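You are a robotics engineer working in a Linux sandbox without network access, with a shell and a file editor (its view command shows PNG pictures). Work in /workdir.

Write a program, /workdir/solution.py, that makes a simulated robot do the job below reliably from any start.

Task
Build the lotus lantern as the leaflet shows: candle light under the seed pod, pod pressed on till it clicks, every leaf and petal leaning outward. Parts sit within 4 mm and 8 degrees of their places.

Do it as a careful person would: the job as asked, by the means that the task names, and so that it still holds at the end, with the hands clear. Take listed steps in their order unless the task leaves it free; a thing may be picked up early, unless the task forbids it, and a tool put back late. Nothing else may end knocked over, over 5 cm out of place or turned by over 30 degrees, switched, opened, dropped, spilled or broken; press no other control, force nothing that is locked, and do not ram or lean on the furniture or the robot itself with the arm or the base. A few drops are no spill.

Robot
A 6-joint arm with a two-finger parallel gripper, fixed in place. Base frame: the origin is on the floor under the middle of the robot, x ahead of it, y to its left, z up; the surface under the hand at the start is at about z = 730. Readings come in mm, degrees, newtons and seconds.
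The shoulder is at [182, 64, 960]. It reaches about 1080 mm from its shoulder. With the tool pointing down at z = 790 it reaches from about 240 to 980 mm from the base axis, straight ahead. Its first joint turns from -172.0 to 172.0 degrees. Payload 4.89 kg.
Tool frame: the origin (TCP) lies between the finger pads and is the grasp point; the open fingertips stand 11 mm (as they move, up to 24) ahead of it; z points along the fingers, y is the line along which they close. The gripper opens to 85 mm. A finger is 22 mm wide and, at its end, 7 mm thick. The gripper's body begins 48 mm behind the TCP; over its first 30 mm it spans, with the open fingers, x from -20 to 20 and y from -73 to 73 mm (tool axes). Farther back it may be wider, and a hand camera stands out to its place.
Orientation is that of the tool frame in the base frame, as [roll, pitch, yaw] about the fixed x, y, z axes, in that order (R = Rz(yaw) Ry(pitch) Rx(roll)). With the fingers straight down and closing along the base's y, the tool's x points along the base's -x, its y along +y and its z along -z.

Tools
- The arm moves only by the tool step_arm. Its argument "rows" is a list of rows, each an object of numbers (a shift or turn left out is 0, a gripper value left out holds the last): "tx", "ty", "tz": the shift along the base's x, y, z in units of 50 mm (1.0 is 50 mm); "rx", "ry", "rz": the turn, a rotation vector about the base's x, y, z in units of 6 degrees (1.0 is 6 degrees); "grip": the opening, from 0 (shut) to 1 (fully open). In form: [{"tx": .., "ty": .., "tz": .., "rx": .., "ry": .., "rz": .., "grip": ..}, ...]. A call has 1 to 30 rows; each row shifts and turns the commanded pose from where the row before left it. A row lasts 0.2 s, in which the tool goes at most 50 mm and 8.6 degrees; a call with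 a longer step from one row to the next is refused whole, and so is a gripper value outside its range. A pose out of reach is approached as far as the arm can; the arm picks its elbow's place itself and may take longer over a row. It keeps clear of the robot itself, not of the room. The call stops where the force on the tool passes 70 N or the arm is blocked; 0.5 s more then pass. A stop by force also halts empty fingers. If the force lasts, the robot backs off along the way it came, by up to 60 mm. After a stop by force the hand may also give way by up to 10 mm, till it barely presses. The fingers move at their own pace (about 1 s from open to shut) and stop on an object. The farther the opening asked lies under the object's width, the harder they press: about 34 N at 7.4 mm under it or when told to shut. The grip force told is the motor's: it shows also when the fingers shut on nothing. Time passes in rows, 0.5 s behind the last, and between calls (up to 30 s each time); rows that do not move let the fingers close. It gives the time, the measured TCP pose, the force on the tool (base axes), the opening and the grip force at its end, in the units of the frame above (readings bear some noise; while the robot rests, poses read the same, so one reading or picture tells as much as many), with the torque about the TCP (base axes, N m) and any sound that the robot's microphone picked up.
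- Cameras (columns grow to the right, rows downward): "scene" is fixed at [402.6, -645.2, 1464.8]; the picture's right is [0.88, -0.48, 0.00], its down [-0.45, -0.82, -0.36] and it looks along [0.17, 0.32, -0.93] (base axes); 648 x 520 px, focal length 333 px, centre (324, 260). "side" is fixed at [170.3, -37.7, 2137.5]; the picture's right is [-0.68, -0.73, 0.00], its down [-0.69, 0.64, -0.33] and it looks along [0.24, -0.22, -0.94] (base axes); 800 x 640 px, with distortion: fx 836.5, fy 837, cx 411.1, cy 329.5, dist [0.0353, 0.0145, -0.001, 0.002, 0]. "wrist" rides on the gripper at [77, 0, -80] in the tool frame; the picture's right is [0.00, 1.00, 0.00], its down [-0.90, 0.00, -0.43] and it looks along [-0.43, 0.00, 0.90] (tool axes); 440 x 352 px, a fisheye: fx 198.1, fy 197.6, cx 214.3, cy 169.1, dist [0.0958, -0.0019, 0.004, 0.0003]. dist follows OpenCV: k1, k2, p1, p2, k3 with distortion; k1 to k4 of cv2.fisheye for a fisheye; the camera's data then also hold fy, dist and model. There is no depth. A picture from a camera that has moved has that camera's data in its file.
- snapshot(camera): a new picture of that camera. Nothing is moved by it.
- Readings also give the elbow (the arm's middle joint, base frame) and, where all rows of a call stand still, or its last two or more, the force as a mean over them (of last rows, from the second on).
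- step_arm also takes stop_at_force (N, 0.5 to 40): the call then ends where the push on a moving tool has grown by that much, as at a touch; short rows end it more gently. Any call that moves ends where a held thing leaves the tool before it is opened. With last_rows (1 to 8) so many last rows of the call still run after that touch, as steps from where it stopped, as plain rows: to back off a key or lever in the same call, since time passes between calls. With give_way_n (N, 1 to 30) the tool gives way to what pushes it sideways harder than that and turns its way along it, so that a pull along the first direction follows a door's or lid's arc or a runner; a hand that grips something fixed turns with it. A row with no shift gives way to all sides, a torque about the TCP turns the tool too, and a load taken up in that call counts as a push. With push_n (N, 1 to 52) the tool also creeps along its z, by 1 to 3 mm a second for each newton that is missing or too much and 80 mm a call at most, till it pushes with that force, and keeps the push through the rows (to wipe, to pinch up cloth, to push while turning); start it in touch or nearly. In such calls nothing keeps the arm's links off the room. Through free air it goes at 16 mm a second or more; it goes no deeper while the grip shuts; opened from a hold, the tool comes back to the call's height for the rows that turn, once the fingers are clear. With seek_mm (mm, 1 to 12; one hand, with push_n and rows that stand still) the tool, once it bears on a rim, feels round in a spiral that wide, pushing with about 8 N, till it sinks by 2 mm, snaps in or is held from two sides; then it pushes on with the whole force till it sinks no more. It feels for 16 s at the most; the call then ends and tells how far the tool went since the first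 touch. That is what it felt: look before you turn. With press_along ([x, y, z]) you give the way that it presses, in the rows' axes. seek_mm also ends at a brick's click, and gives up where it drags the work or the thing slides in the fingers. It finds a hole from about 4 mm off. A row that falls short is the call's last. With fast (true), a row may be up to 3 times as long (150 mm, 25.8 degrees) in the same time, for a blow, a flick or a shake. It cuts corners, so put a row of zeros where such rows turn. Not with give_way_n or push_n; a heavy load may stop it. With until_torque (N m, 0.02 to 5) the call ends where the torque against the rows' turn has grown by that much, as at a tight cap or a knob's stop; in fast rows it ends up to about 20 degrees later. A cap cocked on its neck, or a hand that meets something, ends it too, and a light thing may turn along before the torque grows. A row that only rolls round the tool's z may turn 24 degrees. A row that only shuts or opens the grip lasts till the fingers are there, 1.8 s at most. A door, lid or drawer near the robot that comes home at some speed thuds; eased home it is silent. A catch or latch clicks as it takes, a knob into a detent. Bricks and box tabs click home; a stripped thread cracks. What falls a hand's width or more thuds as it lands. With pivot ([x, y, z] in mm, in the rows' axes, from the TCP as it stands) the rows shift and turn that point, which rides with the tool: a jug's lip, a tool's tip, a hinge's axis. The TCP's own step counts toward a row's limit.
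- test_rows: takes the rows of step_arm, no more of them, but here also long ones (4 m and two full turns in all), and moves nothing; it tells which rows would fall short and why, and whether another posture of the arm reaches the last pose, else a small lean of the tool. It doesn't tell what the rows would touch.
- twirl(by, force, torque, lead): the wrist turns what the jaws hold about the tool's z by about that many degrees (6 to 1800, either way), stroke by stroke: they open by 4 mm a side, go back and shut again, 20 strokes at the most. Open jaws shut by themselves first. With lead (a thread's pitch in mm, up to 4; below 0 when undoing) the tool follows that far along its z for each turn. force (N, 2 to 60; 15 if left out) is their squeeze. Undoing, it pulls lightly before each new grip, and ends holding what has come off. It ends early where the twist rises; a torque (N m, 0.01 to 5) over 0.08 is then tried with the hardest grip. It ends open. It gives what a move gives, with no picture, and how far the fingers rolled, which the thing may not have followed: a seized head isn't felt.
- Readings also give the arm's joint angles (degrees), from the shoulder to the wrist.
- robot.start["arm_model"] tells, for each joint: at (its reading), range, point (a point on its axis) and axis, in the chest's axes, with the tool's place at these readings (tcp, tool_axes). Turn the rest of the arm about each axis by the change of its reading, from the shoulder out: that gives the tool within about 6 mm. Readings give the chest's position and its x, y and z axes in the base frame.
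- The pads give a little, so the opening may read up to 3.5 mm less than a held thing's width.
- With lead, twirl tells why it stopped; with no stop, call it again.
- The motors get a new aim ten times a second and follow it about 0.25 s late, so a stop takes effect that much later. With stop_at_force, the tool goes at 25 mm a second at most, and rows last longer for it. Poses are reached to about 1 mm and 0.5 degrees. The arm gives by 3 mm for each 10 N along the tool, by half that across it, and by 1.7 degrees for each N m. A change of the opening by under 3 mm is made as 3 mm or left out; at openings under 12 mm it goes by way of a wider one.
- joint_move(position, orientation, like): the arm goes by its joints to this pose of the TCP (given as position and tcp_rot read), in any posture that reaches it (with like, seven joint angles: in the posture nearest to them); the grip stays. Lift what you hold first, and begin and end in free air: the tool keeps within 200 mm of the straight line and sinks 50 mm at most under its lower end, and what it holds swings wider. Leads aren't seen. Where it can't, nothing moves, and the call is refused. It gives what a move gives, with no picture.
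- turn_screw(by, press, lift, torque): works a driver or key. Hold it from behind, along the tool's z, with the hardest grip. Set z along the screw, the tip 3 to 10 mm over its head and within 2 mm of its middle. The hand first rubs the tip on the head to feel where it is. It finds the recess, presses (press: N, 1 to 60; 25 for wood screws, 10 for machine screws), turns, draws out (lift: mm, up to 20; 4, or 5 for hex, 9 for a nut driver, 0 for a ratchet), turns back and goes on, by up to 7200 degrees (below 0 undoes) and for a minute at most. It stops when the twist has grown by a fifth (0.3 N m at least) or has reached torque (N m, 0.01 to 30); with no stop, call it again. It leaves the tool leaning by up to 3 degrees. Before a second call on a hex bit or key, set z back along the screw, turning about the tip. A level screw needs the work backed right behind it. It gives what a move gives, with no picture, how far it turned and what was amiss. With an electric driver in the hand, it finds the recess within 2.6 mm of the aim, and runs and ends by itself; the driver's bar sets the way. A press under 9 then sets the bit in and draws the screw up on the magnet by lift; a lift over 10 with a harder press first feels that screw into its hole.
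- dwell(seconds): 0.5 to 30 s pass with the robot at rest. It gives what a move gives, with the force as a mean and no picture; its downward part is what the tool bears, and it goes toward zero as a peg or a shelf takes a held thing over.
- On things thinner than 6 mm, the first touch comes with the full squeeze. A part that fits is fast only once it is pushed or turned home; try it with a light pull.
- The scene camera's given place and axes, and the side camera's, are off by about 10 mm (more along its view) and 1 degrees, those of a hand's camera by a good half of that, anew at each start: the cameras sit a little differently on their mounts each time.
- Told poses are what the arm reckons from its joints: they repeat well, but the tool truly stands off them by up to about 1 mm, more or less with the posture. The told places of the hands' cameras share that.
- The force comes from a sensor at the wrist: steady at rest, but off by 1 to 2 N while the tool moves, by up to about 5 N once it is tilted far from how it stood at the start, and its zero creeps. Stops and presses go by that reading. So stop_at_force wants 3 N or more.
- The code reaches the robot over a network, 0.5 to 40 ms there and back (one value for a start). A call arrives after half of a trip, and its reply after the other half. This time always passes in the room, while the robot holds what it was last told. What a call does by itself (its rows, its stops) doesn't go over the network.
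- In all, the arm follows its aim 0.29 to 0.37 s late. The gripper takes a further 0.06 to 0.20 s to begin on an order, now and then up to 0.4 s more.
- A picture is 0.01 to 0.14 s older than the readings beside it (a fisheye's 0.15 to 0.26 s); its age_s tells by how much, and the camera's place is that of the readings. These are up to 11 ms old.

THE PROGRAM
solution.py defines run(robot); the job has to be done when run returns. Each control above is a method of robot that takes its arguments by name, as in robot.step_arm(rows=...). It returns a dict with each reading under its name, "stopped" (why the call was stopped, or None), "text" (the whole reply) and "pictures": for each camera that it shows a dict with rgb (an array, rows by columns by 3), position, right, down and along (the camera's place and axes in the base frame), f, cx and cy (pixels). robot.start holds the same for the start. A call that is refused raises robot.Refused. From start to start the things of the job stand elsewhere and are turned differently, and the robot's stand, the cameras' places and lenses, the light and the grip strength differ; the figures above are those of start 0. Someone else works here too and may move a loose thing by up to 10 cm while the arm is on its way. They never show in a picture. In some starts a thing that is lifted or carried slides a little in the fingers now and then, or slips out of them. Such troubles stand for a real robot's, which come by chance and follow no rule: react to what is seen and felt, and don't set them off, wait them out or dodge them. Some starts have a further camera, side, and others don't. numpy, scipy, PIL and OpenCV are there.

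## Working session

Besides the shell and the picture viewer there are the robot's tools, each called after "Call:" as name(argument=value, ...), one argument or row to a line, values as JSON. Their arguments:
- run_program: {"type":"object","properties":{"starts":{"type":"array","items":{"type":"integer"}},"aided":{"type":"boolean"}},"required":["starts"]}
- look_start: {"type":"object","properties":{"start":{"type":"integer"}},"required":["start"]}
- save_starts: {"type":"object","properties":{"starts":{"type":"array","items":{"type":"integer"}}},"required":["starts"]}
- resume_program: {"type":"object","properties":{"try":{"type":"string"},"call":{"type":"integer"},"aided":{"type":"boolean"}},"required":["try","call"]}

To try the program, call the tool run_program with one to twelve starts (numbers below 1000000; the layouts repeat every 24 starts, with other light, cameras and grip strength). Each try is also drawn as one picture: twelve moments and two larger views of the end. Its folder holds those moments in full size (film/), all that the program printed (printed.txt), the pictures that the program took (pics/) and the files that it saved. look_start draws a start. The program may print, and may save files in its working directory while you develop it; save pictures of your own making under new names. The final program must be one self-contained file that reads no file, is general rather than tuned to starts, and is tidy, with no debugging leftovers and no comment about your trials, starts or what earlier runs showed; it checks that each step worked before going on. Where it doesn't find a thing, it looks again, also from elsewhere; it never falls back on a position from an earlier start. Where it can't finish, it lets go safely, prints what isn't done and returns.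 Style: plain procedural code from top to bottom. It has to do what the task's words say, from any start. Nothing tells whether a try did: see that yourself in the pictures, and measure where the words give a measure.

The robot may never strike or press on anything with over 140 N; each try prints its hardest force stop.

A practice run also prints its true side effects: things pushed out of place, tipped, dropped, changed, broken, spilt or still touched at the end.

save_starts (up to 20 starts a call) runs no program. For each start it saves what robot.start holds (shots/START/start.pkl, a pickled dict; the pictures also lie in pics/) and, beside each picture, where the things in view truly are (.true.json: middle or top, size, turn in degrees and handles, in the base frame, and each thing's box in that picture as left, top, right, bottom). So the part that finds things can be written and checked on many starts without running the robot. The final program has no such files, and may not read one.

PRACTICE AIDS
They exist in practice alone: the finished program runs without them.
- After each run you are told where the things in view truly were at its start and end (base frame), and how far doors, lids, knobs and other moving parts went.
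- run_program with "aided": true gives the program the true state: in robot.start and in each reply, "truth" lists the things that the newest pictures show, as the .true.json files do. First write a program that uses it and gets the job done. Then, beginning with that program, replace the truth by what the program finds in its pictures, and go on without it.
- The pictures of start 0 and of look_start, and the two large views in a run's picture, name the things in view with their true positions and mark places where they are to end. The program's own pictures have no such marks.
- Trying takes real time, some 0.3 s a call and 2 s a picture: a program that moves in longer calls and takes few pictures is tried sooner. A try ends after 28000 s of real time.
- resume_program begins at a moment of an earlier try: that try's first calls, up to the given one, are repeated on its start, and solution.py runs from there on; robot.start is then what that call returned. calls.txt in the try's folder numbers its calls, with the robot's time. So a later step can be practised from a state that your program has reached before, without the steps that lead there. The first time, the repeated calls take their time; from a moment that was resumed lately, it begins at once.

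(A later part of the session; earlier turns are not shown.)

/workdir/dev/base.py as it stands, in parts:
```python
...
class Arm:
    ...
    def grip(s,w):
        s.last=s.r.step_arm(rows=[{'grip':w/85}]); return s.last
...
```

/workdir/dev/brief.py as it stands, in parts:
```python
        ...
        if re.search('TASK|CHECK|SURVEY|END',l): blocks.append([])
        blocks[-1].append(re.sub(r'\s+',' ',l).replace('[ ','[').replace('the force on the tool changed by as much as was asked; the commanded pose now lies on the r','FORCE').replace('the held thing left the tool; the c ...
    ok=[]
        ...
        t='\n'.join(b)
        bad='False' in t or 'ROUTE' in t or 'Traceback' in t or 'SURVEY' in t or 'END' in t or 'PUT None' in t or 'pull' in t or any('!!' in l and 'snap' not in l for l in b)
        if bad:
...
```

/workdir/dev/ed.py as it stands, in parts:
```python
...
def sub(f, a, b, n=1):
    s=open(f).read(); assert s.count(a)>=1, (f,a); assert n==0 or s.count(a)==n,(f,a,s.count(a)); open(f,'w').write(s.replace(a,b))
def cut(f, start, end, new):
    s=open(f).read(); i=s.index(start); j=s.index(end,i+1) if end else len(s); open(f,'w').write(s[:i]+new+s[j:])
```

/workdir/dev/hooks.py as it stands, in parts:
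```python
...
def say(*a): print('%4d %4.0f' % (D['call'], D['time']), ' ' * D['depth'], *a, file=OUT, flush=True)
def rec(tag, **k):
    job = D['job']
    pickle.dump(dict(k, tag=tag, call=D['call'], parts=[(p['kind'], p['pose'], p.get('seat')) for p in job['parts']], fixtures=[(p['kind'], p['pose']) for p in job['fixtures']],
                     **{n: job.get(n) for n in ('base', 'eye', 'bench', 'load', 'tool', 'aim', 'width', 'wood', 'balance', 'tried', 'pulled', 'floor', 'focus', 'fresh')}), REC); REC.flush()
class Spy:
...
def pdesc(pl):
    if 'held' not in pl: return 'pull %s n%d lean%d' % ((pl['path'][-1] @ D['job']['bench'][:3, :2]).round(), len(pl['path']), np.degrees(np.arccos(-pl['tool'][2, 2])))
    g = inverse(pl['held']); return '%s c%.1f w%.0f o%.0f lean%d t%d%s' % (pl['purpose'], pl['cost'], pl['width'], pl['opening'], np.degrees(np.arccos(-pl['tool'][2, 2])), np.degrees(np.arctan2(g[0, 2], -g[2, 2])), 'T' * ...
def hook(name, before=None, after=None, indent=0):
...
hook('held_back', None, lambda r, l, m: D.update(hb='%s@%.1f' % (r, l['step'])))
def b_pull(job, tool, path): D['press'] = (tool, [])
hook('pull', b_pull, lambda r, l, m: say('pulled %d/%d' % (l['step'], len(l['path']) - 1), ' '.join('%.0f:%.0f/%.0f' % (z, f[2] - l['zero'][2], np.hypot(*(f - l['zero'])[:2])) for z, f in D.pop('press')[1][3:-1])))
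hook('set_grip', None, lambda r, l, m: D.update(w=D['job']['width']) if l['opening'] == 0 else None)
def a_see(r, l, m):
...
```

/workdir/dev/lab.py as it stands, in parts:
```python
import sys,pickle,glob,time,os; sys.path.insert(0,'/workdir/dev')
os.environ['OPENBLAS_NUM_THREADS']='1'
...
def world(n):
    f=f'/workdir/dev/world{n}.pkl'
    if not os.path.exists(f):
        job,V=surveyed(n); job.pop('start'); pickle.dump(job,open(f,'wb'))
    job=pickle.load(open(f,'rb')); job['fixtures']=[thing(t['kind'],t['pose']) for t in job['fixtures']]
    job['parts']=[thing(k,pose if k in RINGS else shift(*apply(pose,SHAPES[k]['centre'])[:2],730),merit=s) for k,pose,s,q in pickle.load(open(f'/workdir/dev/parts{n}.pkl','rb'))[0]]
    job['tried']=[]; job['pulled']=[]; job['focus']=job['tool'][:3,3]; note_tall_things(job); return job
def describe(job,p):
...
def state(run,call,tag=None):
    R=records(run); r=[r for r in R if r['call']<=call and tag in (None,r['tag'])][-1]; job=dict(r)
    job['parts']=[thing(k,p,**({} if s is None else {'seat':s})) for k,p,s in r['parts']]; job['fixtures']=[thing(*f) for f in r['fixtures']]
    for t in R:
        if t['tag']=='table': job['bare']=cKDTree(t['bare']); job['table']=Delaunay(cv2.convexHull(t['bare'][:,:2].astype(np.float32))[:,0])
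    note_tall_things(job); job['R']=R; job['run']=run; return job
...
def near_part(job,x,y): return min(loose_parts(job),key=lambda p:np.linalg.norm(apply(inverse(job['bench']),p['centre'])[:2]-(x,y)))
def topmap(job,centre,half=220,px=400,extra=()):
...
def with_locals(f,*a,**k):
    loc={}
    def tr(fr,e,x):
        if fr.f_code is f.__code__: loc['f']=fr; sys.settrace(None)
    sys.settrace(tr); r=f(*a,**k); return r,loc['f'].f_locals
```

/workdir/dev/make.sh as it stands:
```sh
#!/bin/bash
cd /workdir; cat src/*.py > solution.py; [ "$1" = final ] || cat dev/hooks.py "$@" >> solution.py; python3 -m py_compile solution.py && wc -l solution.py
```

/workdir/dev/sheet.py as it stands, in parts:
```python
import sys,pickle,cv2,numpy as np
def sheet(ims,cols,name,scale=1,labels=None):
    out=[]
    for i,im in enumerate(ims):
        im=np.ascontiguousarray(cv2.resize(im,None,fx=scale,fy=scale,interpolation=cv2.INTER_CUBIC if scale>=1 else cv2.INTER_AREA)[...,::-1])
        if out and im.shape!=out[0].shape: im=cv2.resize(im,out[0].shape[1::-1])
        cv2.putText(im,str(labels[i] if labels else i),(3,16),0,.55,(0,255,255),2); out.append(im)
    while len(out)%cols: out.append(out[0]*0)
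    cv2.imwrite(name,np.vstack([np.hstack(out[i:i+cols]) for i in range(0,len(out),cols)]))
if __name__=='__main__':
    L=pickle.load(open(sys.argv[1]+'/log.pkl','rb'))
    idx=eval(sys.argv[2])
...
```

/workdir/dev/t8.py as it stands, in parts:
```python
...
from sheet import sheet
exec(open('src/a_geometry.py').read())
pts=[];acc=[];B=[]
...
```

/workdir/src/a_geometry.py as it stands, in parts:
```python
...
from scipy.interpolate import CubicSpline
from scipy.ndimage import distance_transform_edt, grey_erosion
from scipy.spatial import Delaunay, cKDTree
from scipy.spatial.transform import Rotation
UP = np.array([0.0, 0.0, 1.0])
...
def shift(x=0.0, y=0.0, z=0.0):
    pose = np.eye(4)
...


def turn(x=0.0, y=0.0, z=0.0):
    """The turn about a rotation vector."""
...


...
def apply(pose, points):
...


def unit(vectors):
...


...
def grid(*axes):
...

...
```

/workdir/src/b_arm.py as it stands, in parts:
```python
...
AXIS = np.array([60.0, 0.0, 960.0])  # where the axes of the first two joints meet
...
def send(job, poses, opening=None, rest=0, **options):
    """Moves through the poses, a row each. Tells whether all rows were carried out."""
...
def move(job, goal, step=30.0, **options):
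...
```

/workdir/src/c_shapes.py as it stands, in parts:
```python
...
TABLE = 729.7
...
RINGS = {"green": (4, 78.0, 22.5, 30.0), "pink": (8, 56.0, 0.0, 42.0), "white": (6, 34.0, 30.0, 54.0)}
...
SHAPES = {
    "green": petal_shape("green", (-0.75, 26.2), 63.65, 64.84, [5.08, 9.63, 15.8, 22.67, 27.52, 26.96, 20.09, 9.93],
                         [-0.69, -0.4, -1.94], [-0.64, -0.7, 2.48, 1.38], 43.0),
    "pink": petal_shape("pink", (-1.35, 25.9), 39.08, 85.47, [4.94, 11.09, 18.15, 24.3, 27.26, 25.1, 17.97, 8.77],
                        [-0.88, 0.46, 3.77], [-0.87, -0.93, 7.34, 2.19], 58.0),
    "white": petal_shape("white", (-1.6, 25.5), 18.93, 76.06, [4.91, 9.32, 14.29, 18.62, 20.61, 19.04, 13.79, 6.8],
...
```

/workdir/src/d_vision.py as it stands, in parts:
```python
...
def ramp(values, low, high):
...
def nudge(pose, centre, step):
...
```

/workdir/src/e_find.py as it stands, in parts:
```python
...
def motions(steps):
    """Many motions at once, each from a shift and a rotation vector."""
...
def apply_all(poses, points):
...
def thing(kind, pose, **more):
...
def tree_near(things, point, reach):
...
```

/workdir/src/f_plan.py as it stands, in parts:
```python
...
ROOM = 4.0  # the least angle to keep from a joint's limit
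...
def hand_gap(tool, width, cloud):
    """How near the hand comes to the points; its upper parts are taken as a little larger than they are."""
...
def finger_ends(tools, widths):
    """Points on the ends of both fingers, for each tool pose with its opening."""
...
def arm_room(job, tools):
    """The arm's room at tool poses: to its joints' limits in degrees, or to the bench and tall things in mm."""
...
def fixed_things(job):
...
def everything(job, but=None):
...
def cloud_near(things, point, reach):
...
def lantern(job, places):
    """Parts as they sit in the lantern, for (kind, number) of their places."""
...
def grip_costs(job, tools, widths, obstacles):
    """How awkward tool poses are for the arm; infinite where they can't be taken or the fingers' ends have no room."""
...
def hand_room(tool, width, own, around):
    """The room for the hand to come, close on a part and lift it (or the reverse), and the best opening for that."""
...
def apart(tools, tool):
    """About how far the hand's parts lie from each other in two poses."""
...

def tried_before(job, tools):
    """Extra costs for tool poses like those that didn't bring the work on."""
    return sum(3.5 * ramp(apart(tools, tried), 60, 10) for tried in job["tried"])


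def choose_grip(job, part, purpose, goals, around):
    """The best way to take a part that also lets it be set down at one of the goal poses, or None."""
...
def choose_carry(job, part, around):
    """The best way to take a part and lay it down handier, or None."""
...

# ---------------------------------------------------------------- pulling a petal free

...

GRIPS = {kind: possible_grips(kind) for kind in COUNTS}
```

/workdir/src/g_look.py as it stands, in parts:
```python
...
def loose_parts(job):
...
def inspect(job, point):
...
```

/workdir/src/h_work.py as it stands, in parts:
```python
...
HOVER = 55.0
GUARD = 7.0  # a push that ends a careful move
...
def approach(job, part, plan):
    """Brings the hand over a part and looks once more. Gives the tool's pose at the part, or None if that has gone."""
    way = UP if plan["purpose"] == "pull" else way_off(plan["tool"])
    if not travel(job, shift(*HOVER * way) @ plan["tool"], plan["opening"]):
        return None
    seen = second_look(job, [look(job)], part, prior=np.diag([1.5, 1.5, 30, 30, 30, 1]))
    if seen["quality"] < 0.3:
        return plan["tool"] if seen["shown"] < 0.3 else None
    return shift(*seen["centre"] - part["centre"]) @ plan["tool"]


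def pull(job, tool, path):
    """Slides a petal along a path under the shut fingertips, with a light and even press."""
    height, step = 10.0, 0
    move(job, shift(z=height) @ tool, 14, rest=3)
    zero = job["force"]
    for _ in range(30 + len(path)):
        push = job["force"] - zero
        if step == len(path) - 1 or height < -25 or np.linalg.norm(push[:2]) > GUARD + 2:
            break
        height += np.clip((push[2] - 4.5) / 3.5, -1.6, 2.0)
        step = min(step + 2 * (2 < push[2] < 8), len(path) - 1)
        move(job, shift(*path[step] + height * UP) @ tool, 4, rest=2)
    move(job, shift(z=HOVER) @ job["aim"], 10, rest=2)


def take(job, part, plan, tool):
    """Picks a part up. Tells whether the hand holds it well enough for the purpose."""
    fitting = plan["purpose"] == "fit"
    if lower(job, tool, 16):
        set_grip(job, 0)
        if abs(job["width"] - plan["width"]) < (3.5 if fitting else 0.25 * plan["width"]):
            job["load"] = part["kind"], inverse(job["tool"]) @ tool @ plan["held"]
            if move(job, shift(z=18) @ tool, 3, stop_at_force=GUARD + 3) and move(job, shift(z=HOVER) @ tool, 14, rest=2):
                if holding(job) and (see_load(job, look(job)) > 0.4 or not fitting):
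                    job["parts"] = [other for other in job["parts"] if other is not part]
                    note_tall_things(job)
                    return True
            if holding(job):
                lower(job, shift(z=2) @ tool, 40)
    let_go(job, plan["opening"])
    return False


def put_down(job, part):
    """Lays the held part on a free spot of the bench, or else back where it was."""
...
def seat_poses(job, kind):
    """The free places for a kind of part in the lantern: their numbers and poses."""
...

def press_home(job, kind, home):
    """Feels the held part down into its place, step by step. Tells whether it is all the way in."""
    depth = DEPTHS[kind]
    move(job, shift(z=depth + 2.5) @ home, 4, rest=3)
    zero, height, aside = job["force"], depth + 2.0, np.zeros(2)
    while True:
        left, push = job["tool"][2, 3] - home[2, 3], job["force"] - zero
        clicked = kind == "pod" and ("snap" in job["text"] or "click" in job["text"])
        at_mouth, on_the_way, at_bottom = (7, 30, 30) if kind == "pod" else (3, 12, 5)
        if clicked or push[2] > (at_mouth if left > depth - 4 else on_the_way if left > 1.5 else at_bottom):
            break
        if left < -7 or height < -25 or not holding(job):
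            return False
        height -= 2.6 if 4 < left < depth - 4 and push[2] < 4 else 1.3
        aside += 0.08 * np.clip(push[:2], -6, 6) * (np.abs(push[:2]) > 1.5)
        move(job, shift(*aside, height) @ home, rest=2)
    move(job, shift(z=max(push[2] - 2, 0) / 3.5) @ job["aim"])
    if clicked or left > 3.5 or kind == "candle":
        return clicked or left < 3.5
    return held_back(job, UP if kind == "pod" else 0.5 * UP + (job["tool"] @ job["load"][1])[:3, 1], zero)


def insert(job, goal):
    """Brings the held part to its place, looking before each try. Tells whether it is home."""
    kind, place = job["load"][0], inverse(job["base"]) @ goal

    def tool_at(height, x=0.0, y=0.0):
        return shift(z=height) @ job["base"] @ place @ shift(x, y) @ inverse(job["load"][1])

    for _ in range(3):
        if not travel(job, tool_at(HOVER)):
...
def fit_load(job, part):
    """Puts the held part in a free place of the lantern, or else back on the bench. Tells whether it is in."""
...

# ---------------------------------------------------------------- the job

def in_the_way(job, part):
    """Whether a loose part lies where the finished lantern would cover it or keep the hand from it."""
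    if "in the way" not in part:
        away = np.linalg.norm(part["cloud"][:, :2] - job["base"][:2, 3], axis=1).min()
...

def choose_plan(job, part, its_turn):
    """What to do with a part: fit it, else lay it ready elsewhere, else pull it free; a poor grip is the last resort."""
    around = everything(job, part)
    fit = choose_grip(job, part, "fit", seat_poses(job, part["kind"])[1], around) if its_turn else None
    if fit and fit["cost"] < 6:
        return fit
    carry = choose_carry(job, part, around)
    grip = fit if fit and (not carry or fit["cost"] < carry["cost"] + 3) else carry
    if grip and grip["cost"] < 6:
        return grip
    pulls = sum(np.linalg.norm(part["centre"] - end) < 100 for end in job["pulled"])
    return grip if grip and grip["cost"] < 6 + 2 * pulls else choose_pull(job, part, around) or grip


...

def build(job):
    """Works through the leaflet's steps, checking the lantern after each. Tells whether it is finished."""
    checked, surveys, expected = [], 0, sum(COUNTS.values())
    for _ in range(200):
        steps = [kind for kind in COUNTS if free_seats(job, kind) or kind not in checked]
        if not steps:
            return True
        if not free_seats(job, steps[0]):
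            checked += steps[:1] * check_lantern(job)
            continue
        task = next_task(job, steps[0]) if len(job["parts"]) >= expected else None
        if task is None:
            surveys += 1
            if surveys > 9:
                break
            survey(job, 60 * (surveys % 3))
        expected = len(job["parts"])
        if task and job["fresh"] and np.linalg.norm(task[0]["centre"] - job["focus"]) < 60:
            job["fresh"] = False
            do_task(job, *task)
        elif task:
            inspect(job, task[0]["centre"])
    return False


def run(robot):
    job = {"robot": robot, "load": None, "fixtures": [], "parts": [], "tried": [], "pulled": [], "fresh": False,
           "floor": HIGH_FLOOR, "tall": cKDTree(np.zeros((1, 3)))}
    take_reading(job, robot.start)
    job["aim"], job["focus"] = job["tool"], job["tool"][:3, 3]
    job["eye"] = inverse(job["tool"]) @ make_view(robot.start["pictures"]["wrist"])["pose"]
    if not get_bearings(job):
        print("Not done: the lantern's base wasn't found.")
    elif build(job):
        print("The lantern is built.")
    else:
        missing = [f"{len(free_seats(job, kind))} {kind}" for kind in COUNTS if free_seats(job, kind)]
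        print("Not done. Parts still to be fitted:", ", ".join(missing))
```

```bash
cd /workdir; for n in 0 3 4 6 7; do echo "== $n"; grep -v "calibrate\|load q\|approach True" runs/010_start$n/out.txt | sed 's/  */ /g; s/ doubted 0//' | cut -c1-250; done
```

```text
== 0
 40 50 parts 20 new [] gone []
 40 50 HARD 2
 52 90 TASK white(97,-24,z13 r755 t71) pull [-0. 10.] n3 lean27 m1.57 cpu29
 64 109 pulled 2/2 6:-0/0 4:-0/0 3:-0/0 2:-0/0 1:2/1 1:2/4
 70 116 TASK white(98,-22,z12 r755 t71) pull [20. 55.] n12 lean27 m1.71 cpu32
 100 160 pulled 11/11 6:0/0 5:0/0 4:0/0 2:-0/0 1:2/1 1:3/1 1:4/5 2:6/9 1:3/2 -1:-0/0 -2:0/0 -2:3/1 -4:-0/0 -6:0/0 -6:0/0 -7:1/1 -8:2/1 -9:2/1 -10:2/1 -10:2/1 -11:2/1 -11:2/1 -12:4/1 -11:5/3
 106 167 parts 20 new ['white(101,-3,z12 r749 t71) 1.77', 'white(141,-17,z6 r791 t73) 1.63'] gone ['white(134,-22,z6 r787 t71)', 'white(98,-22,z12 r755 t71)'] doubted 2
 106 167 TASK white(101,-3,z12 r749 t71) pull [-0. 95.] n20 lean15 m1.77 cpu34
 137 211 pulled 19/19 7:1/0 5:0/0 5:1/0 4:3/1 4:2/1 3:3/1 2:3/3 1:1/1 1:2/1 -1:2/1 -1:2/2 -2:-0/1 -3:-0/1 -4:0/1 -6:0/0 -7:0/1 -8:0/1 -9:0/0 -10:0/0 -11:3/1 -11:3/2 -11:5/3 -11:5/3 -11:5/3 -11:5/3
 143 217 parts 20 new ['white(104,12,z11 r745 t71) 1.84'] gone ['white(101,-3,z12 r749 t71)'] doubted 1
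 143 217 TASK white(104,12,z11 r745 t71) carry c11.8 w41 o51 lean40 t108 m1.84 cpu36
 151 237 take False w 0.0
 157 244 parts 20 new ['white(115,19,z6 r752 t72) 1.73', 'white(153,-16,z6 r802 t72) 1.64'] gone ['white(144,-16,z6 r794 t71)', 'white(104,12,z11 r745 t71)']
 157 244 END cpu37 mem269
== 3
 40 50 parts 20 new [] gone []
 40 50 HARD 2
 46 81 TASK green(234,-279,z13 r1040 t43) pull [-15. 10.] n4 lean46 m1.84 cpu29
 63 109 pulled 3/3 6:0/1 5:0/0 3:0/0 3:0/0 2:1/0 1:1/0 -0:1/0 -1:1/0 -2:2/0 -3:3/1 -4:1/0
 69 117 NOPLAN False green(234,-278,z14 r1040 t42)
 75 129 TASK pink(-79,192,z21 r525 t57) pull [ 0. 10.] n3 lean2 m1.62 cpu35
 88 147 pulled 2/2 6:-0/1 5:-1/1 3:-1/1 2:-1/0 1:2/1 1:5/2 -0:-1/0
 94 152 TASK pink(-79,191,z21 r525 t57) pull [ 5. -10.] n3 lean2 m1.51 cpu36
 107 170 pulled 2/2 6:0/0 5:0/1 3:0/1 2:0/0 1:0/1 1:3/0 1:4/1
 113 175 parts 20 new ['pink(-75,185,z19 r531 t55) 1.47'] gone ['pink(-79,191,z21 r525 t57)'] doubted 1
 113 175 TASK pink(-75,185,z19 r531 t55) pull [ -0. -35.] n8 lean2 m1.47 cpu39
 129 201 pulled 7/7 6:0/1 5:0/1 4:0/1 3:0/1 2:4/0 0:1/0 -0:2/0 -0:4/2 0:6/3 1:5/3
 135 206 parts 20 new ['pink(-75,162,z19 r540 t48) 1.60'] gone ['pink(-75,185,z19 r531 t55)'] doubted 2
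 135 206 END cpu42 mem274
== 4
 40 52 parts 20 new ['white(-64,-176,z66 r718 t2) 1.02'] gone []
 40 52 HARD 3
 46 91 TASK green(227,-309,z13 r1024 t42) pull [-54. 76.] n16 lean27 m1.75 cpu39
 79 141 pulled 15/15 6:-0/0 5:-0/0 4:-0/0 3:0/0 2:1/0 1:2/0 1:3/2 1:4/2 -1:-0/0 -2:-0/0 -4:-0/0 -5:-0/0 -6:-0/0 -7:-0/0 -9:-0/0 -10:-0/1 -11:0/0 -13:0/0 -14:0/0 -14:0/1 -15:2/0 -15:4/1 -15:4/2 -15:4/3 -15:3/2 -15:4/3 -15:5/4
 85 148 TASK green(227,-310,z14 r1024 t43) carry c6.1 w14 o29 lean22 t60 m1.61 cpu41
 93 164 take True w 14.4
 99 177 PUT (0.0, 29.4) green(-239,-207,z13 r637 t43)
 111 192 TASK white(119,-335,z6 r961 t71) pull [-186. -57.] n42 lean27 m1.73 cpu47
 153 263 pulled 41/41 7:-0/0 4:-0/1 3:-0/1 2:-0/2 1:-0/1 -0:-0/1 -1:1/1 -1:3/1 -1:4/3 -1:6/4 -0:5/4 -0:6/4 0:6/4 1:6/3 1:6/3 1:5/2 2:5/3 2:5/4 2:5/3 2:5/3 -0:0/0 -1:-0/1 -2:-0/1 -4:0/1 -5:1/1 -5:1/1 -6:2/2 -6:3/3 -6:5/3 -6:5/3 -6:4/2 -6:5/3 -6:4/3 -6
 159 270 TASK white(119,-335,z6 r961 t71) pull [-246. -76.] n54 lean27 m1.73 cpu49
 161 277 approach False q0.00 s0.9 [ 0. 0. -0.]
 167 288 parts 20 new ['white(38,-397,z6 r952 t71) 1.51'] gone ['white(119,-335,z6 r961 t71)']
 173 299 TASK white(-192,-53,z6 r541 t107) carry c1.7 w14 o29 lean0 t-107T m1.46 cpu52
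 181 311 take True w 14.0
 187 320 PUT (6.0, 29.0) white(-352,-64,z5 r456 t108)
 193 327 TASK white(-352,-63,z7 r456 t108) carry c4.1 w14 o29 lean55 t-164T m1.55 cpu53
 201 339 take True w 14.0
 206 350 !! ['heard: thud'] [1.1, 0.4, 2.3] 28.8
 207 352 PUT (0.0, 29.0) white(-352,-64,z37 r456 t138)
 213 361 parts 20 new ['white(-310,-69,z7 r481 t79) 1.64'] gone ['white(-352,-65,z38 r457 t138)']
 213 361 END cpu55 mem290
== 6
 40 53 parts 20 new [] gone []
 40 53 HARD 1
 46 86 TASK white(34,-111,z6 r763 t71) pull [10. -0.] n3 lean2 m1.70 cpu30
 60 108 pulled 2/2 6:0/0 5:0/0 3:0/0 2:-0/0 1:-0/0 0:2/0 0:4/0 1:6/3
 66 115 TASK white(40,-111,z7 r768 t71) pull [15. 10.] n4 lean2 m1.73 cpu32
 81 138 pulled 3/3 6:0/0 5:0/0 3:0/0 2:1/0 1:0/0 1:1/0 1:4/1 1:6/3 1:6/4
 87 144 parts 20 new ['white(51,-105,z7 r775 t71) 1.78'] gone ['white(40,-111,z7 r768 t71)']
 87 144 END cpu34 mem262
== 7
 40 49 parts 20 new [] gone []
 40 49 HARD 3
 46 82 TASK green(217,-290,z14 r1044 t42) pull [-54. 76.] n22 lean37 m1.80 cpu30
 82 138 pulled 21/21 6:-0/0 5:0/0 4:0/0 2:-0/0 1:0/0 1:2/1 0:3/1 -1:2/1 -1:2/1 -1:3/1 -1:4/2 -1:4/3 -4:-0/1 -5:-1/1 -7:-0/0 -8:-0/0 -9:-0/0 -11:-0/0 -13:-0/0 -14:-0/1 -14:-0/1 -16:1/1 -16:2/1 -16:3/3 -16:5/4 -16:3/3 -16:4/2 -16:5/3 -16:4/3 -16:5/4
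 88 144 parts 20 new ['green(219,-277,z14 r1037 t42) 1.73'] gone ['green(217,-290,z14 r1044 t42)']
 88 144 TASK green(219,-277,z14 r1037 t42) pull [-74. 56.] n21 lean37 m1.73 cpu33
 123 196 pulled 20/20 7:0/0 5:0/0 4:0/1 3:-1/0 2:-1/1 1:2/0 -1:-0/1 -2:0/1 -3:2/1 -3:3/1 -5:1/1 -6:1/1 -6:3/1 -8:1/0 -8:2/1 -9:2/0 -10:1/1 -11:1/0 -12:0/0 -14:0/1 -15:0/1 -16:2/1 -16:3/1 -16:4/2 -16:4/2 -16:4/1 -16:4/2 -16:5/3 -16:6/4
 129 203 parts 20 new ['white(37,-149,z21 r815 t62) 1.10'] gone ['white(39,-162,z23 r824 t61)'] doubted 1
 129 203 TASK green(219,-276,z14 r1036 t43) pull [-57. 186.] n44 lean37 m1.74 cpu37
 178 279 pulled 43/43 6:1/1 5:1/1 4:0/0 4:-0/0 2:0/0 1:0/0 -0:-0/0 -2:-0/0 -2:2/1 -3:3/1 -5:0/1 -5:1/1 -5:2/1 -6:3/1 -7:3/1 -8:0/0 -9:1/0 -9:3/1 -11:2/1 -11:2/1 -12:-0/0 -13:-1/1 -15:-0/1 -16:2/1 -16:3/1 -16:4/3 -16:4/2 -16:5/3 -16:6/4 -16:3/3 -16:4/
 184 288 TASK green(219,-276,z14 r1036 t43) pull [-49. 36.] n13 lean37 m1.74 cpu40
 187 297 approach False q0.19 s1.0 [0.3 0.2 0. ]
 194 310 parts 20 new ['green(222,-271,z13 r1035 t42) 1.80'] gone ['green(219,-276,z14 r1036 t43)']
 200 317 TASK pink(-2,191,z20 r629 t48) pull [-21. -55.] n12 lean2 m1.66 cpu43
 219 348 pulled 11/11 7:1/1 6:0/0 5:-0/1 3:0/0 2:0/0 1:1/1 0:2/1 0:4/2 1:7/5 1:6/4 1:6/3 1:5/3 2:6/3
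 225 353 parts 20 new ['pink(-17,150,z19 r625 t47) 1.54'] gone ['pink(-2,191,z20 r629 t48)']
 231 361 TASK pink(-75,246,z22 r545 t58) pull [-5. 10.] n3 lean2 m1.68 cpu49
 243 381 pulled 2/2 6:-1/0 4:-0/0 3:-0/0 3:2/1 2:4/1 4:7/5
 249 386 parts 20 new ['pink(-72,254,z22 r547 t55) 1.68'] gone ['pink(-75,246,z22 r545 t58)']
 249 386 END cpu51 mem274
```

```bash
cd /workdir && for n in 9 16 20; do echo "== $n"; grep -v "calibrate\|load q\|approach True" runs/010_start$n/out.txt | sed 's/  */ /g; s/ doubted 0//' | cut -c1-150; done; python3 - <<'E'
import sys; sys.path.insert(0,'dev')
from lab import *
ims=[]
for n,c in ((3,46),(20,46),(7,46),(6,46)):
    job=state(f'010_start{n}',c); ims.append(topmap(job,job['base'][:3,3]+(0,-50,0),620,500,extra=[(job['bare'].data[::7],(0,0,255))]))
sheet(ims,4,'v/a.png',1,[3,20,7,6])
E
```

```text
== 9
 40 51 parts 20 new [] gone []
 40 51 HARD 2
 46 84 TASK green(85,-384,z13 r1003 t42) pull [-260. -1.] n53 lean27 m1.66 cpu29
 103 175 pulled 52/52 7:0/0 5:0/0 4:0/0 3:0/0 2:-0/1 1:1/0 1:3/0 1:5/2 2:6/3 2:6/3 3:6/3 3:6/3 4:8/4 4:6/3 6:7/4 7:8/4 4:4/1 4:-0/0 2:-0/0 1:0/0 -0:0/
 115 191 TASK pink(-15,190,z18 r621 t47) pull [ 10. -35.] n8 lean2 m1.63 cpu33
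 132 219 pulled 7/7 6:0/1 5:0/0 4:-0/0 2:-0/0 1:0/0 0:1/0 0:3/1 1:4/2 1:5/3 1:7/4 1:7/5
 138 226 parts 20 new ['pink(-7,163,z19 r635 t47) 1.70'] gone ['pink(-15,190,z18 r621 t47)']
 138 226 END cpu35 mem261
== 16
 40 50 parts 20 new [] gone []
 40 50 HARD 5
 46 84 TASK green(84,-395,z14 r1010 t43) pull [-260. -2.] n53 lean27 m1.65 cpu30
 96 159 pulled 52/52 6:0/1 4:-0/1 3:0/0 2:0/0 1:1/1 1:2/1 1:3/2 1:6/2 2:5/3 2:5/2 2:5/3 2:6/4 2:4/3 1:4/2 -1:-1/0 -3:-0/0 -4:-0/0 -5:-0/1 -7:-1/1 -8:-
 108 176 TASK white(-12,-135,z6 r776 t71) pull [-10. 15.] n4 lean2 m1.70 cpu35
 125 202 pulled 3/3 5:-1/0 4:-0/0 4:0/0 2:0/0 0:0/0 0:2/0 -0:3/0 -1:1/1 -1:2/2 -1:4/1 -2:3/2
 137 214 TASK white(-88,-137,z8 r714 t72) pull [-35. 50.] n12 lean2 m1.64 cpu38
 158 246 pulled 11/11 7:1/1 5:1/0 4:0/1 3:0/1 2:0/1 0:0/1 -1:1/1 -1:1/0 -2:3/0 -1:5/3 -1:6/4 -0:7/3 0:4/2 -0:6/3 -1:2/2
 164 252 parts 20 new ['white(-118,-105,z6 r671 t72) 1.74'] gone ['white(-88,-137,z8 r714 t72)']
 164 252 END cpu40 mem272
== 20
 40 52 parts 20 new [] gone []
 40 52 HARD 2
 46 80 TASK pink(168,209,z9 r805 t58) pull [10. 15.] n4 lean2 m1.75 cpu27
 63 110 pulled 3/3 6:-0/0 5:-0/0 4:-0/0 3:0/0 1:1/0 1:3/0 -1:-0/0 -2:1/0 -2:2/0 -3:1/1
 69 116 TASK pink(168,209,z8 r805 t58) pull [ -0. -35.] n8 lean2 m1.75 cpu29
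 85 143 pulled 7/7 7:0/0 5:0/0 4:0/0 3:0/0 2:0/0 1:3/1 2:5/3 3:7/4 3:6/4 4:5/4
 91 151 parts 20 new ['pink(168,181,z8 r812 t57) 1.67'] gone ['pink(168,209,z8 r805 t58)']
 97 159 TASK white(173,-338,z4 r1070 t73) pull [ 5. 10.] n3 lean46 m1.86 cpu32
 113 188 pulled 2/2 6:-0/1 4:-0/0 3:0/0 3:0/0 1:0/0 -1:0/0 -1:1/0 -1:2/1 -1:5/3
 119 194 parts 20 new ['white(177,-331,z2 r1068 t73) 1.38'] gone ['white(173,-338,z4 r1070 t73)']
 119 194 NOPLAN False white(177,-331,z2 r1068 t73)
 119 194 END cpu33 mem271
```

View /workdir/v/a.png

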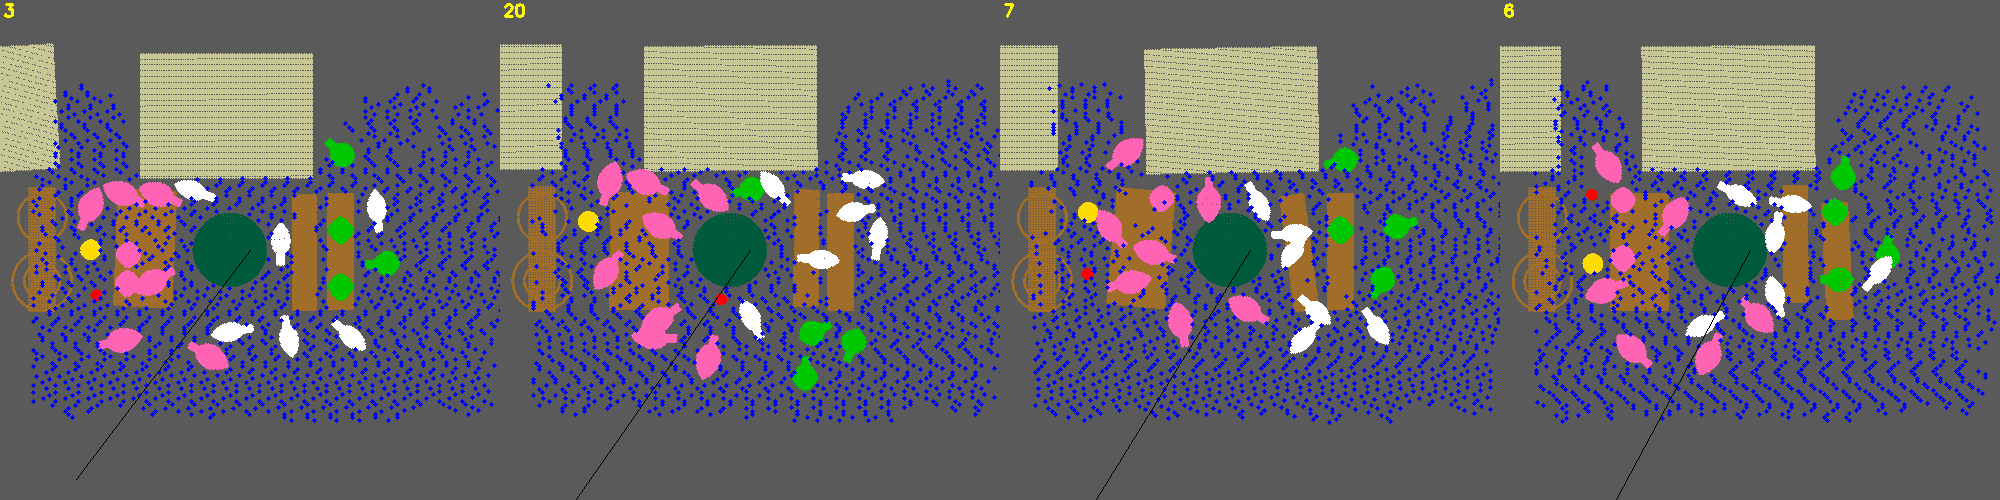

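```bash
cd /workdir && cat > /tmp/e.py <<'E'
import sys; sys.path.insert(0,'/workdir/dev')
from ed import *
sub('src/a_geometry.py','from scipy.ndimage import distance_transform_edt, grey_erosion\n','')
f='src/f_plan.py'
cut(f,'# ---------------------------------------------------------------- pulling','GRIPS = {',r'''# ---------------------------------------------------------------- pushing a petal free

def push_courses(job, part, obstacles):
    """How a lying petal goes when it is pushed at its edge: the point touched, and its motions after each 5 mm."""
    shape, pose, courses = SHAPES[part["kind"]], part["pose"], []
    outline = np.vstack([shape["rim"][0] - 3.5 * shape["rim"][2], shape["rib"][0][::2], grid([0], [-4, 4], [0, 6, 12, 18])])
    outline = apply(pose, outline) + 3 * UP
    outline, middle = outline[obstacles.query(outline)[0] > 3.2], apply(pose, 0.7 * shape["centre"])
    points, _, outward = np.hstack([shape["rim"][:, 3::4], shape["tab"][:, [1, 4, 7, 10, 13]] * (-1, 1, 1)])
    points, outward = np.vstack([points, shape["rim"][0, -1]]), np.vstack([outward, shape["rib"][1, -1]])
    for point, out in zip(apply(pose, points), outward @ pose[:3, :3].T):
        for slant in (0, -22, 22):
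            way = apply(turn(z=slant), unit(-out * (1, 1, 0)))
            spin = np.cross(point - middle, way)[2] / 28 ** 2
            step = 5 * np.r_[way, 0, 0, np.degrees(spin)] / np.linalg.norm(way + spin * np.cross(UP, point - middle))
            course = [np.eye(4)]
            for count in range(1, 13):
                course.append(nudge(course[-1], middle, step))
                moved = apply(course[-1], outline)
                if obstacles.query(moved, distance_upper_bound=3)[0].min() < 2.4 or job["table"].find_simplex(moved[:, :2]).min() < 0:
                    break
                if count in (2, 4, 7, 12):
                    courses.append((point, np.array(course)))
    return courses


def grip_trouble(job, kind, pose, obstacles):
    """How hard a part would be to take in a pose: low where many good grips are open."""
    grips, widths, poor = (each[::37] for each in GRIPS[kind]["carry"])
    costs, place = grip_costs(job, pose @ grips, widths + 4, obstacles) + poor, apply(pose, SHAPES[kind]["centre"])
    return (2 * ramp(obstacles.query(place)[0], 65, 20) + 6 * ramp(job["fixtures"][2]["tree"].query(place)[0], 130, 60)
            + 6 * ramp(np.linalg.norm(place - AXIS), 850, 1150) - np.log(np.exp(-costs).sum() + 1e-3))


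def fingertip_poses():
    """Poses of the shut hand, leaning and turned every way, that put the lowest part of its fingertips at the origin."""
    lean, toward, spin = grid([3, 16, 28, 38, 46, 54, 62], np.arange(0, 360, 20), np.arange(0, 360, 45)).T
    axes = np.eye(6)
    tools = motions(np.outer(toward, axes[5])) @ motions(np.outer(180 + lean, axes[4])) @ motions(np.outer(spin, axes[5]))
    ends = finger_ends(tools, np.zeros(len(tools)))
    lowest = ends[..., 2].min(1, keepdims=True)
    weights = np.exp((lowest - ends[..., 2]) / 3)
    tools[:, :3, 3] = -np.c_[np.einsum("nk,nki->ni", weights, ends[..., :2]) / weights.sum(1, keepdims=True), lowest]
    return tools


def push_start(job, part, point, path, obstacles, cloud):
    """The best pose of the shut hand for pushing a part at a point along a path of shifts, and its cost."""
    depths = np.unique(np.minimum([3.0, 6.0, 12.0], point[2] - TABLE - 0.8))
    back, best = -unit(path[1]), (np.inf, None)
    if depths[0] < 1.2:
        return best
    tools = np.vstack([shift(*point - depth * UP) @ FINGERTIP_POSES for depth in depths])
    costs = sum(grip_costs(job, shift(*stop + 12 * back) @ tools, 0.0, obstacles) for stop in path[[0, -1]])
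    costs += np.repeat(5 / depths, len(FINGERTIP_POSES)) + 0.5 * np.abs(tools[:, 2, 0] * tools[:, 2, 1])
    for number in np.argsort(costs)[:min(25, np.isfinite(costs).sum())]:
        starts = (shift(*away * back) @ tools[number] for away in range(5, 40, 3))
        tool = next((start for start in starts if hand_gap(start, 0.0, part["cloud"]) > 2.5), None)
        if tool is not None and arm_room(job, tool) > ROOM - 2 and all(hand_gap(shift(*stop) @ tool, 0.0, cloud) > 1.2 for stop in path):
            if all(hand_room(shift(*stop) @ tool, 0.0, cloud[:0], cloud)[1] for stop in path[[0, -1]]):
                return costs[number], tool
    return best


def choose_push(job, part, around):
    """The best way to push a lying petal so that it gets easier to take, or None."""
    kind = part["kind"]
    if kind not in RINGS or part["pose"][2, 2] > 0.95:
        return None
    obstacles, cloud = tree_near(around, part["centre"], 180), cloud_near(around, part["centre"], 260)
    courses = push_courses(job, part, obstacles)
    ends = [course[-1] @ part["pose"] for _, course in courses]
    troubles = [grip_trouble(job, kind, end, obstacles) + tried_before(job, end) for end in ends]
    present, best = grip_trouble(job, kind, part["pose"], obstacles), (np.inf, None)
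    for number in np.argsort(troubles)[:40]:
        if troubles[number] > min(present + 1, best[0] - 3):
            break
        point, course = courses[number]
        path = apply_all(course, point[None])[:, 0] - point
        cost, tool = push_start(job, part, point, path, obstacles, cloud)
        if troubles[number] + cost < best[0]:
            path = path + 3 * unit(path[1])
            best = troubles[number] + cost, {"purpose": "push", "tool": tool, "opening": 0.0, "path": path, "end": ends[number]}
    return best[1]


FINGERTIP_POSES = fingertip_poses()
''')
sub(f,'''def tried_before(job, tools):
    """Extra costs for tool poses like those that didn't bring the work on."""
    return sum(3.5 * ramp(apart(tools, tried), 60, 10) for tried in job["tried"])''','''def tried_before(job, poses):
    """Extra costs for poses like those aimed at before without getting a part into the lantern."""
    return sum(3.5 * ramp(apart(poses, tried), 60, 10) for tried in job["tried"])''')
f='src/h_work.py'
cut(f,'def pull(','def take(',r'''def push(job, tool, path):
    """Sets the shut fingertips down beside a part, just clear of what is under them, and moves them along a path."""
    move(job, shift(z=14) @ tool, 14, rest=3)
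    zero = job["force"]
    for height in (11, 8, 5.5, 3.5, 2, 1, 0):
        move(job, shift(z=height) @ tool, rest=2)
        load = job["force"][2] - zero[2]
        if load > 1.5:
            height += load / 3
            break
    if height < 4:
        send(job, [shift(*stop + height * UP) @ tool for stop in path], stop_at_force=GUARD - 2)
        move(job, shift(*path[-2] - path[-1]) @ job["aim"])
    move(job, shift(z=HOVER) @ job["aim"], 10, rest=2)


''')
sub(f,'way = UP if plan["purpose"] == "pull"','way = UP if plan["purpose"] == "push"')
s=open(f).read(); i=s.index('def press_home'); j=s.index('def insert'); s=s[:i]+s[i:j].replace('push','force')+s[j:]; open(f,'w').write(s)
cut(f,'def choose_plan','def build',r'''def choose_hold(job, part, its_turn):
    """The way to take a part: to fit it straight away if that goes well enough, else to lay it ready. None if neither goes."""
    around = everything(job, part)
    fit = choose_grip(job, part, "fit", seat_poses(job, part["kind"])[1], around) if its_turn else None
    if fit and fit["cost"] < EASY:
        return fit
    carry = choose_carry(job, part, around)
    return fit if fit and (not carry or fit["cost"] < carry["cost"] + 4) else carry


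def next_task(job, kind):
    """The part to handle next and the plan for it, or None: first what is in the way, then the step's own parts.

    Where none of them is easy to take, their neighbours are cleared away, then a push is tried, and last a poor grip.
    """
    loose = sorted(loose_parts(job), key=lambda part: np.linalg.norm(part["centre"] - job["focus"]))
    clutter = [part for part in loose if kind in RINGS and in_the_way(job, part)]
    for group in (clutter, [part for part in loose if part["kind"] == kind]):
        neighbours = [other for other in loose if all(other is not part for part in group)
                      and any(part["tree"].query(other["cloud"][::5], distance_upper_bound=30)[0].min() < 30 for part in group)]
        poor = []
        for part in group + neighbours:
            its_turn = part["kind"] == kind and (group is not clutter or all(other is part for other in clutter))
            plan = choose_hold(job, part, its_turn)
            if plan and plan["cost"] < EASY + 2 * (plan["purpose"] == "fit"):
                return part, plan
            poor += [(part, plan)] * bool(plan)
        for part in group + neighbours if job["pushes"] < 3 or not poor else []:
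            plan = choose_push(job, part, everything(job, part))
            if plan:
                return part, plan
        if poor:
            return min(poor, key=lambda task: task[1]["cost"])
    return None


def do_task(job, part, plan):
    """Carries a plan out; unless the part went into the lantern, looks where it ended."""
    centre, pushing = SHAPES[part["kind"]]["centre"], plan["purpose"] == "push"
    job["pushes"] = (job["pushes"] + 1) * pushing
    tool, place = approach(job, part, plan), part["centre"]
    if tool is not None and pushing:
        push(job, tool, plan["path"])
        place = apply(plan["end"], centre)
    elif tool is not None and take(job, part, plan, tool):
        if plan["purpose"] == "carry":
            put_down(job, part)
        elif fit_load(job, part):
            return
        place = apply(job["tool"] @ plan["held"], centre)
        place[2] = TABLE + (60 if np.linalg.norm(place[:2] - job["base"][:2, 3]) < 120 else 10)
    job["tried"].append(plan["end" if pushing else "tool"])
    inspect(job, place)


''')
sub(f,'''# ---------------------------------------------------------------- the job
''','''# ---------------------------------------------------------------- the job

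EASY = 6.0  # the most that a grip may cost to be taken without more ado

''')
sub(f,'"pulled": []','"pushes": 0')
f='dev/hooks.py'
sub(f,"'pulled'","'pushes'"); sub(f,"'pull %s n%d","'push %s n%d")
cut(f,"def b_pull","hook('set_grip'","hook('push', None, lambda r, l, m: say('pushed at %.1f load %.1f' % (l['height'], l['load'])))\n")
sub('dev/brief.py',"'pull' in t","'push' in t")
sub('dev/lab.py',"job['pulled']=[]","job['pushes']=0")
E
python3 /tmp/e.py; cat > dev/t31.py <<'E'
from lab import *
ims=[]; L=eval(sys.argv[1])
for n,x,y in L:
    job=world(n); p=near_part(job,x,y); job['parts']=[p]; around=fixed_things(job); t=time.time()
    pl,l=with_locals(choose_push,job,p,around); T=l['troubles']; t=time.time()-t; ex=[]
    if pl:
        q=thing(p['kind'],pl['end']); job['parts']=[q]; c=choose_carry(job,q,around); job['parts']=[p]; E=finger_ends(pl['tool'],np.array(0.))
        ex=[(apply(pl['end'],np.vstack([SHAPES[p['kind']][k][0] for k in('rim','tab')])),(0,0,255)),(E,(255,0,0)),(E[E[:,2].argmin()]+pl['path'],(255,128,0))]
    print(n,'t%.1f present %.1f'%(t,l['present']),np.sort(T)[:3],pl and 'total %.1f lean %d z%.1f -> %s'%(l['best'][0],np.degrees(np.arccos(-pl['tool'][2,2])),E[:,2].min()-TABLE,c and round(c['cost'],1)))
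    ims.append(topmap(job,p['centre'],130,300,extra=ex))
sheet(ims,6,'v/a.png',1,[l[0] for l in L])
E
python3 dev/t31.py "[(6,34,-111),(3,-79,191),(7,0,191),(7,-73,247),(9,-14,190),(10,-6,204),(21,215,-281),(16,-14,-135),(3,234,-280),(20,174,-337),(8,237,-293),(12,226,-245),(0,97,-24),(10,194,-363),(19,88,-416),(7,214,-292),(13,226,-339),(18,131,-407)]"
```

```text
6 t0.6 present 8.7 [4.18 4.59 4.7 ] total 5.0 lean 2 z0.8 -> None
3 t0.6 present 3.4 [1.25 1.28 1.46] total 2.1 lean 2 z17.8 -> 2.7
7 t2.2 present 4.9 [4.11 4.52 5.01] None
7 t2.0 present 3.9 [2.29 2.37 2.51] total 3.4 lean 2 z13.2 -> 3.5
9 t0.4 present 8.3 [1.77 3.68 3.7 ] total 2.2 lean 2 z14.0 -> 1.8
10 t1.0 present 4.4 [2.13 2.15 2.28] total 3.0 lean 2 z16.1 -> 1.7
21 t5.4 present 11.5 [7.52 7.6  7.78] None
16 t2.5 present 4.6 [3.01 3.07 3.13] total 4.1 lean 2 z0.8 -> 5.5
3 t2.9 present 11.2 [4.42 4.79 5.13] total 10.6 lean 46 z16.9 -> 1.7
20 t3.2 present 12.5 [11.8  11.82 11.95] total 15.5 lean 37 z2.0 -> None
8 t4.6 present 11.4 [5.78 6.02 6.06] total 12.2 lean 46 z0.8 -> 3.0
12 t1.8 present 12.0 [8.28 8.52 8.52] total 11.0 lean 37 z0.8 -> None
0 t8.2 present 8.5 [5.11 5.49 5.55] total 7.4 lean 2 z0.8 -> 10.0
10 t1.7 present 11.7 [5.1  5.16 5.83] total 13.0 lean 46 z4.3 -> 2.6
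19 t3.3 present 11.6 [5.27 5.35 5.85] None
7 t1.8 present 11.2 [5.22 5.34 5.73] total 7.8 lean 38 z7.7 -> 2.4
13 t0.6 present 11.3 [7.67 7.75 7.95] total 10.5 lean 37 z0.8 -> 4.1
18 t3.2 present 11.4 [4.71 5.24 5.25] None
```

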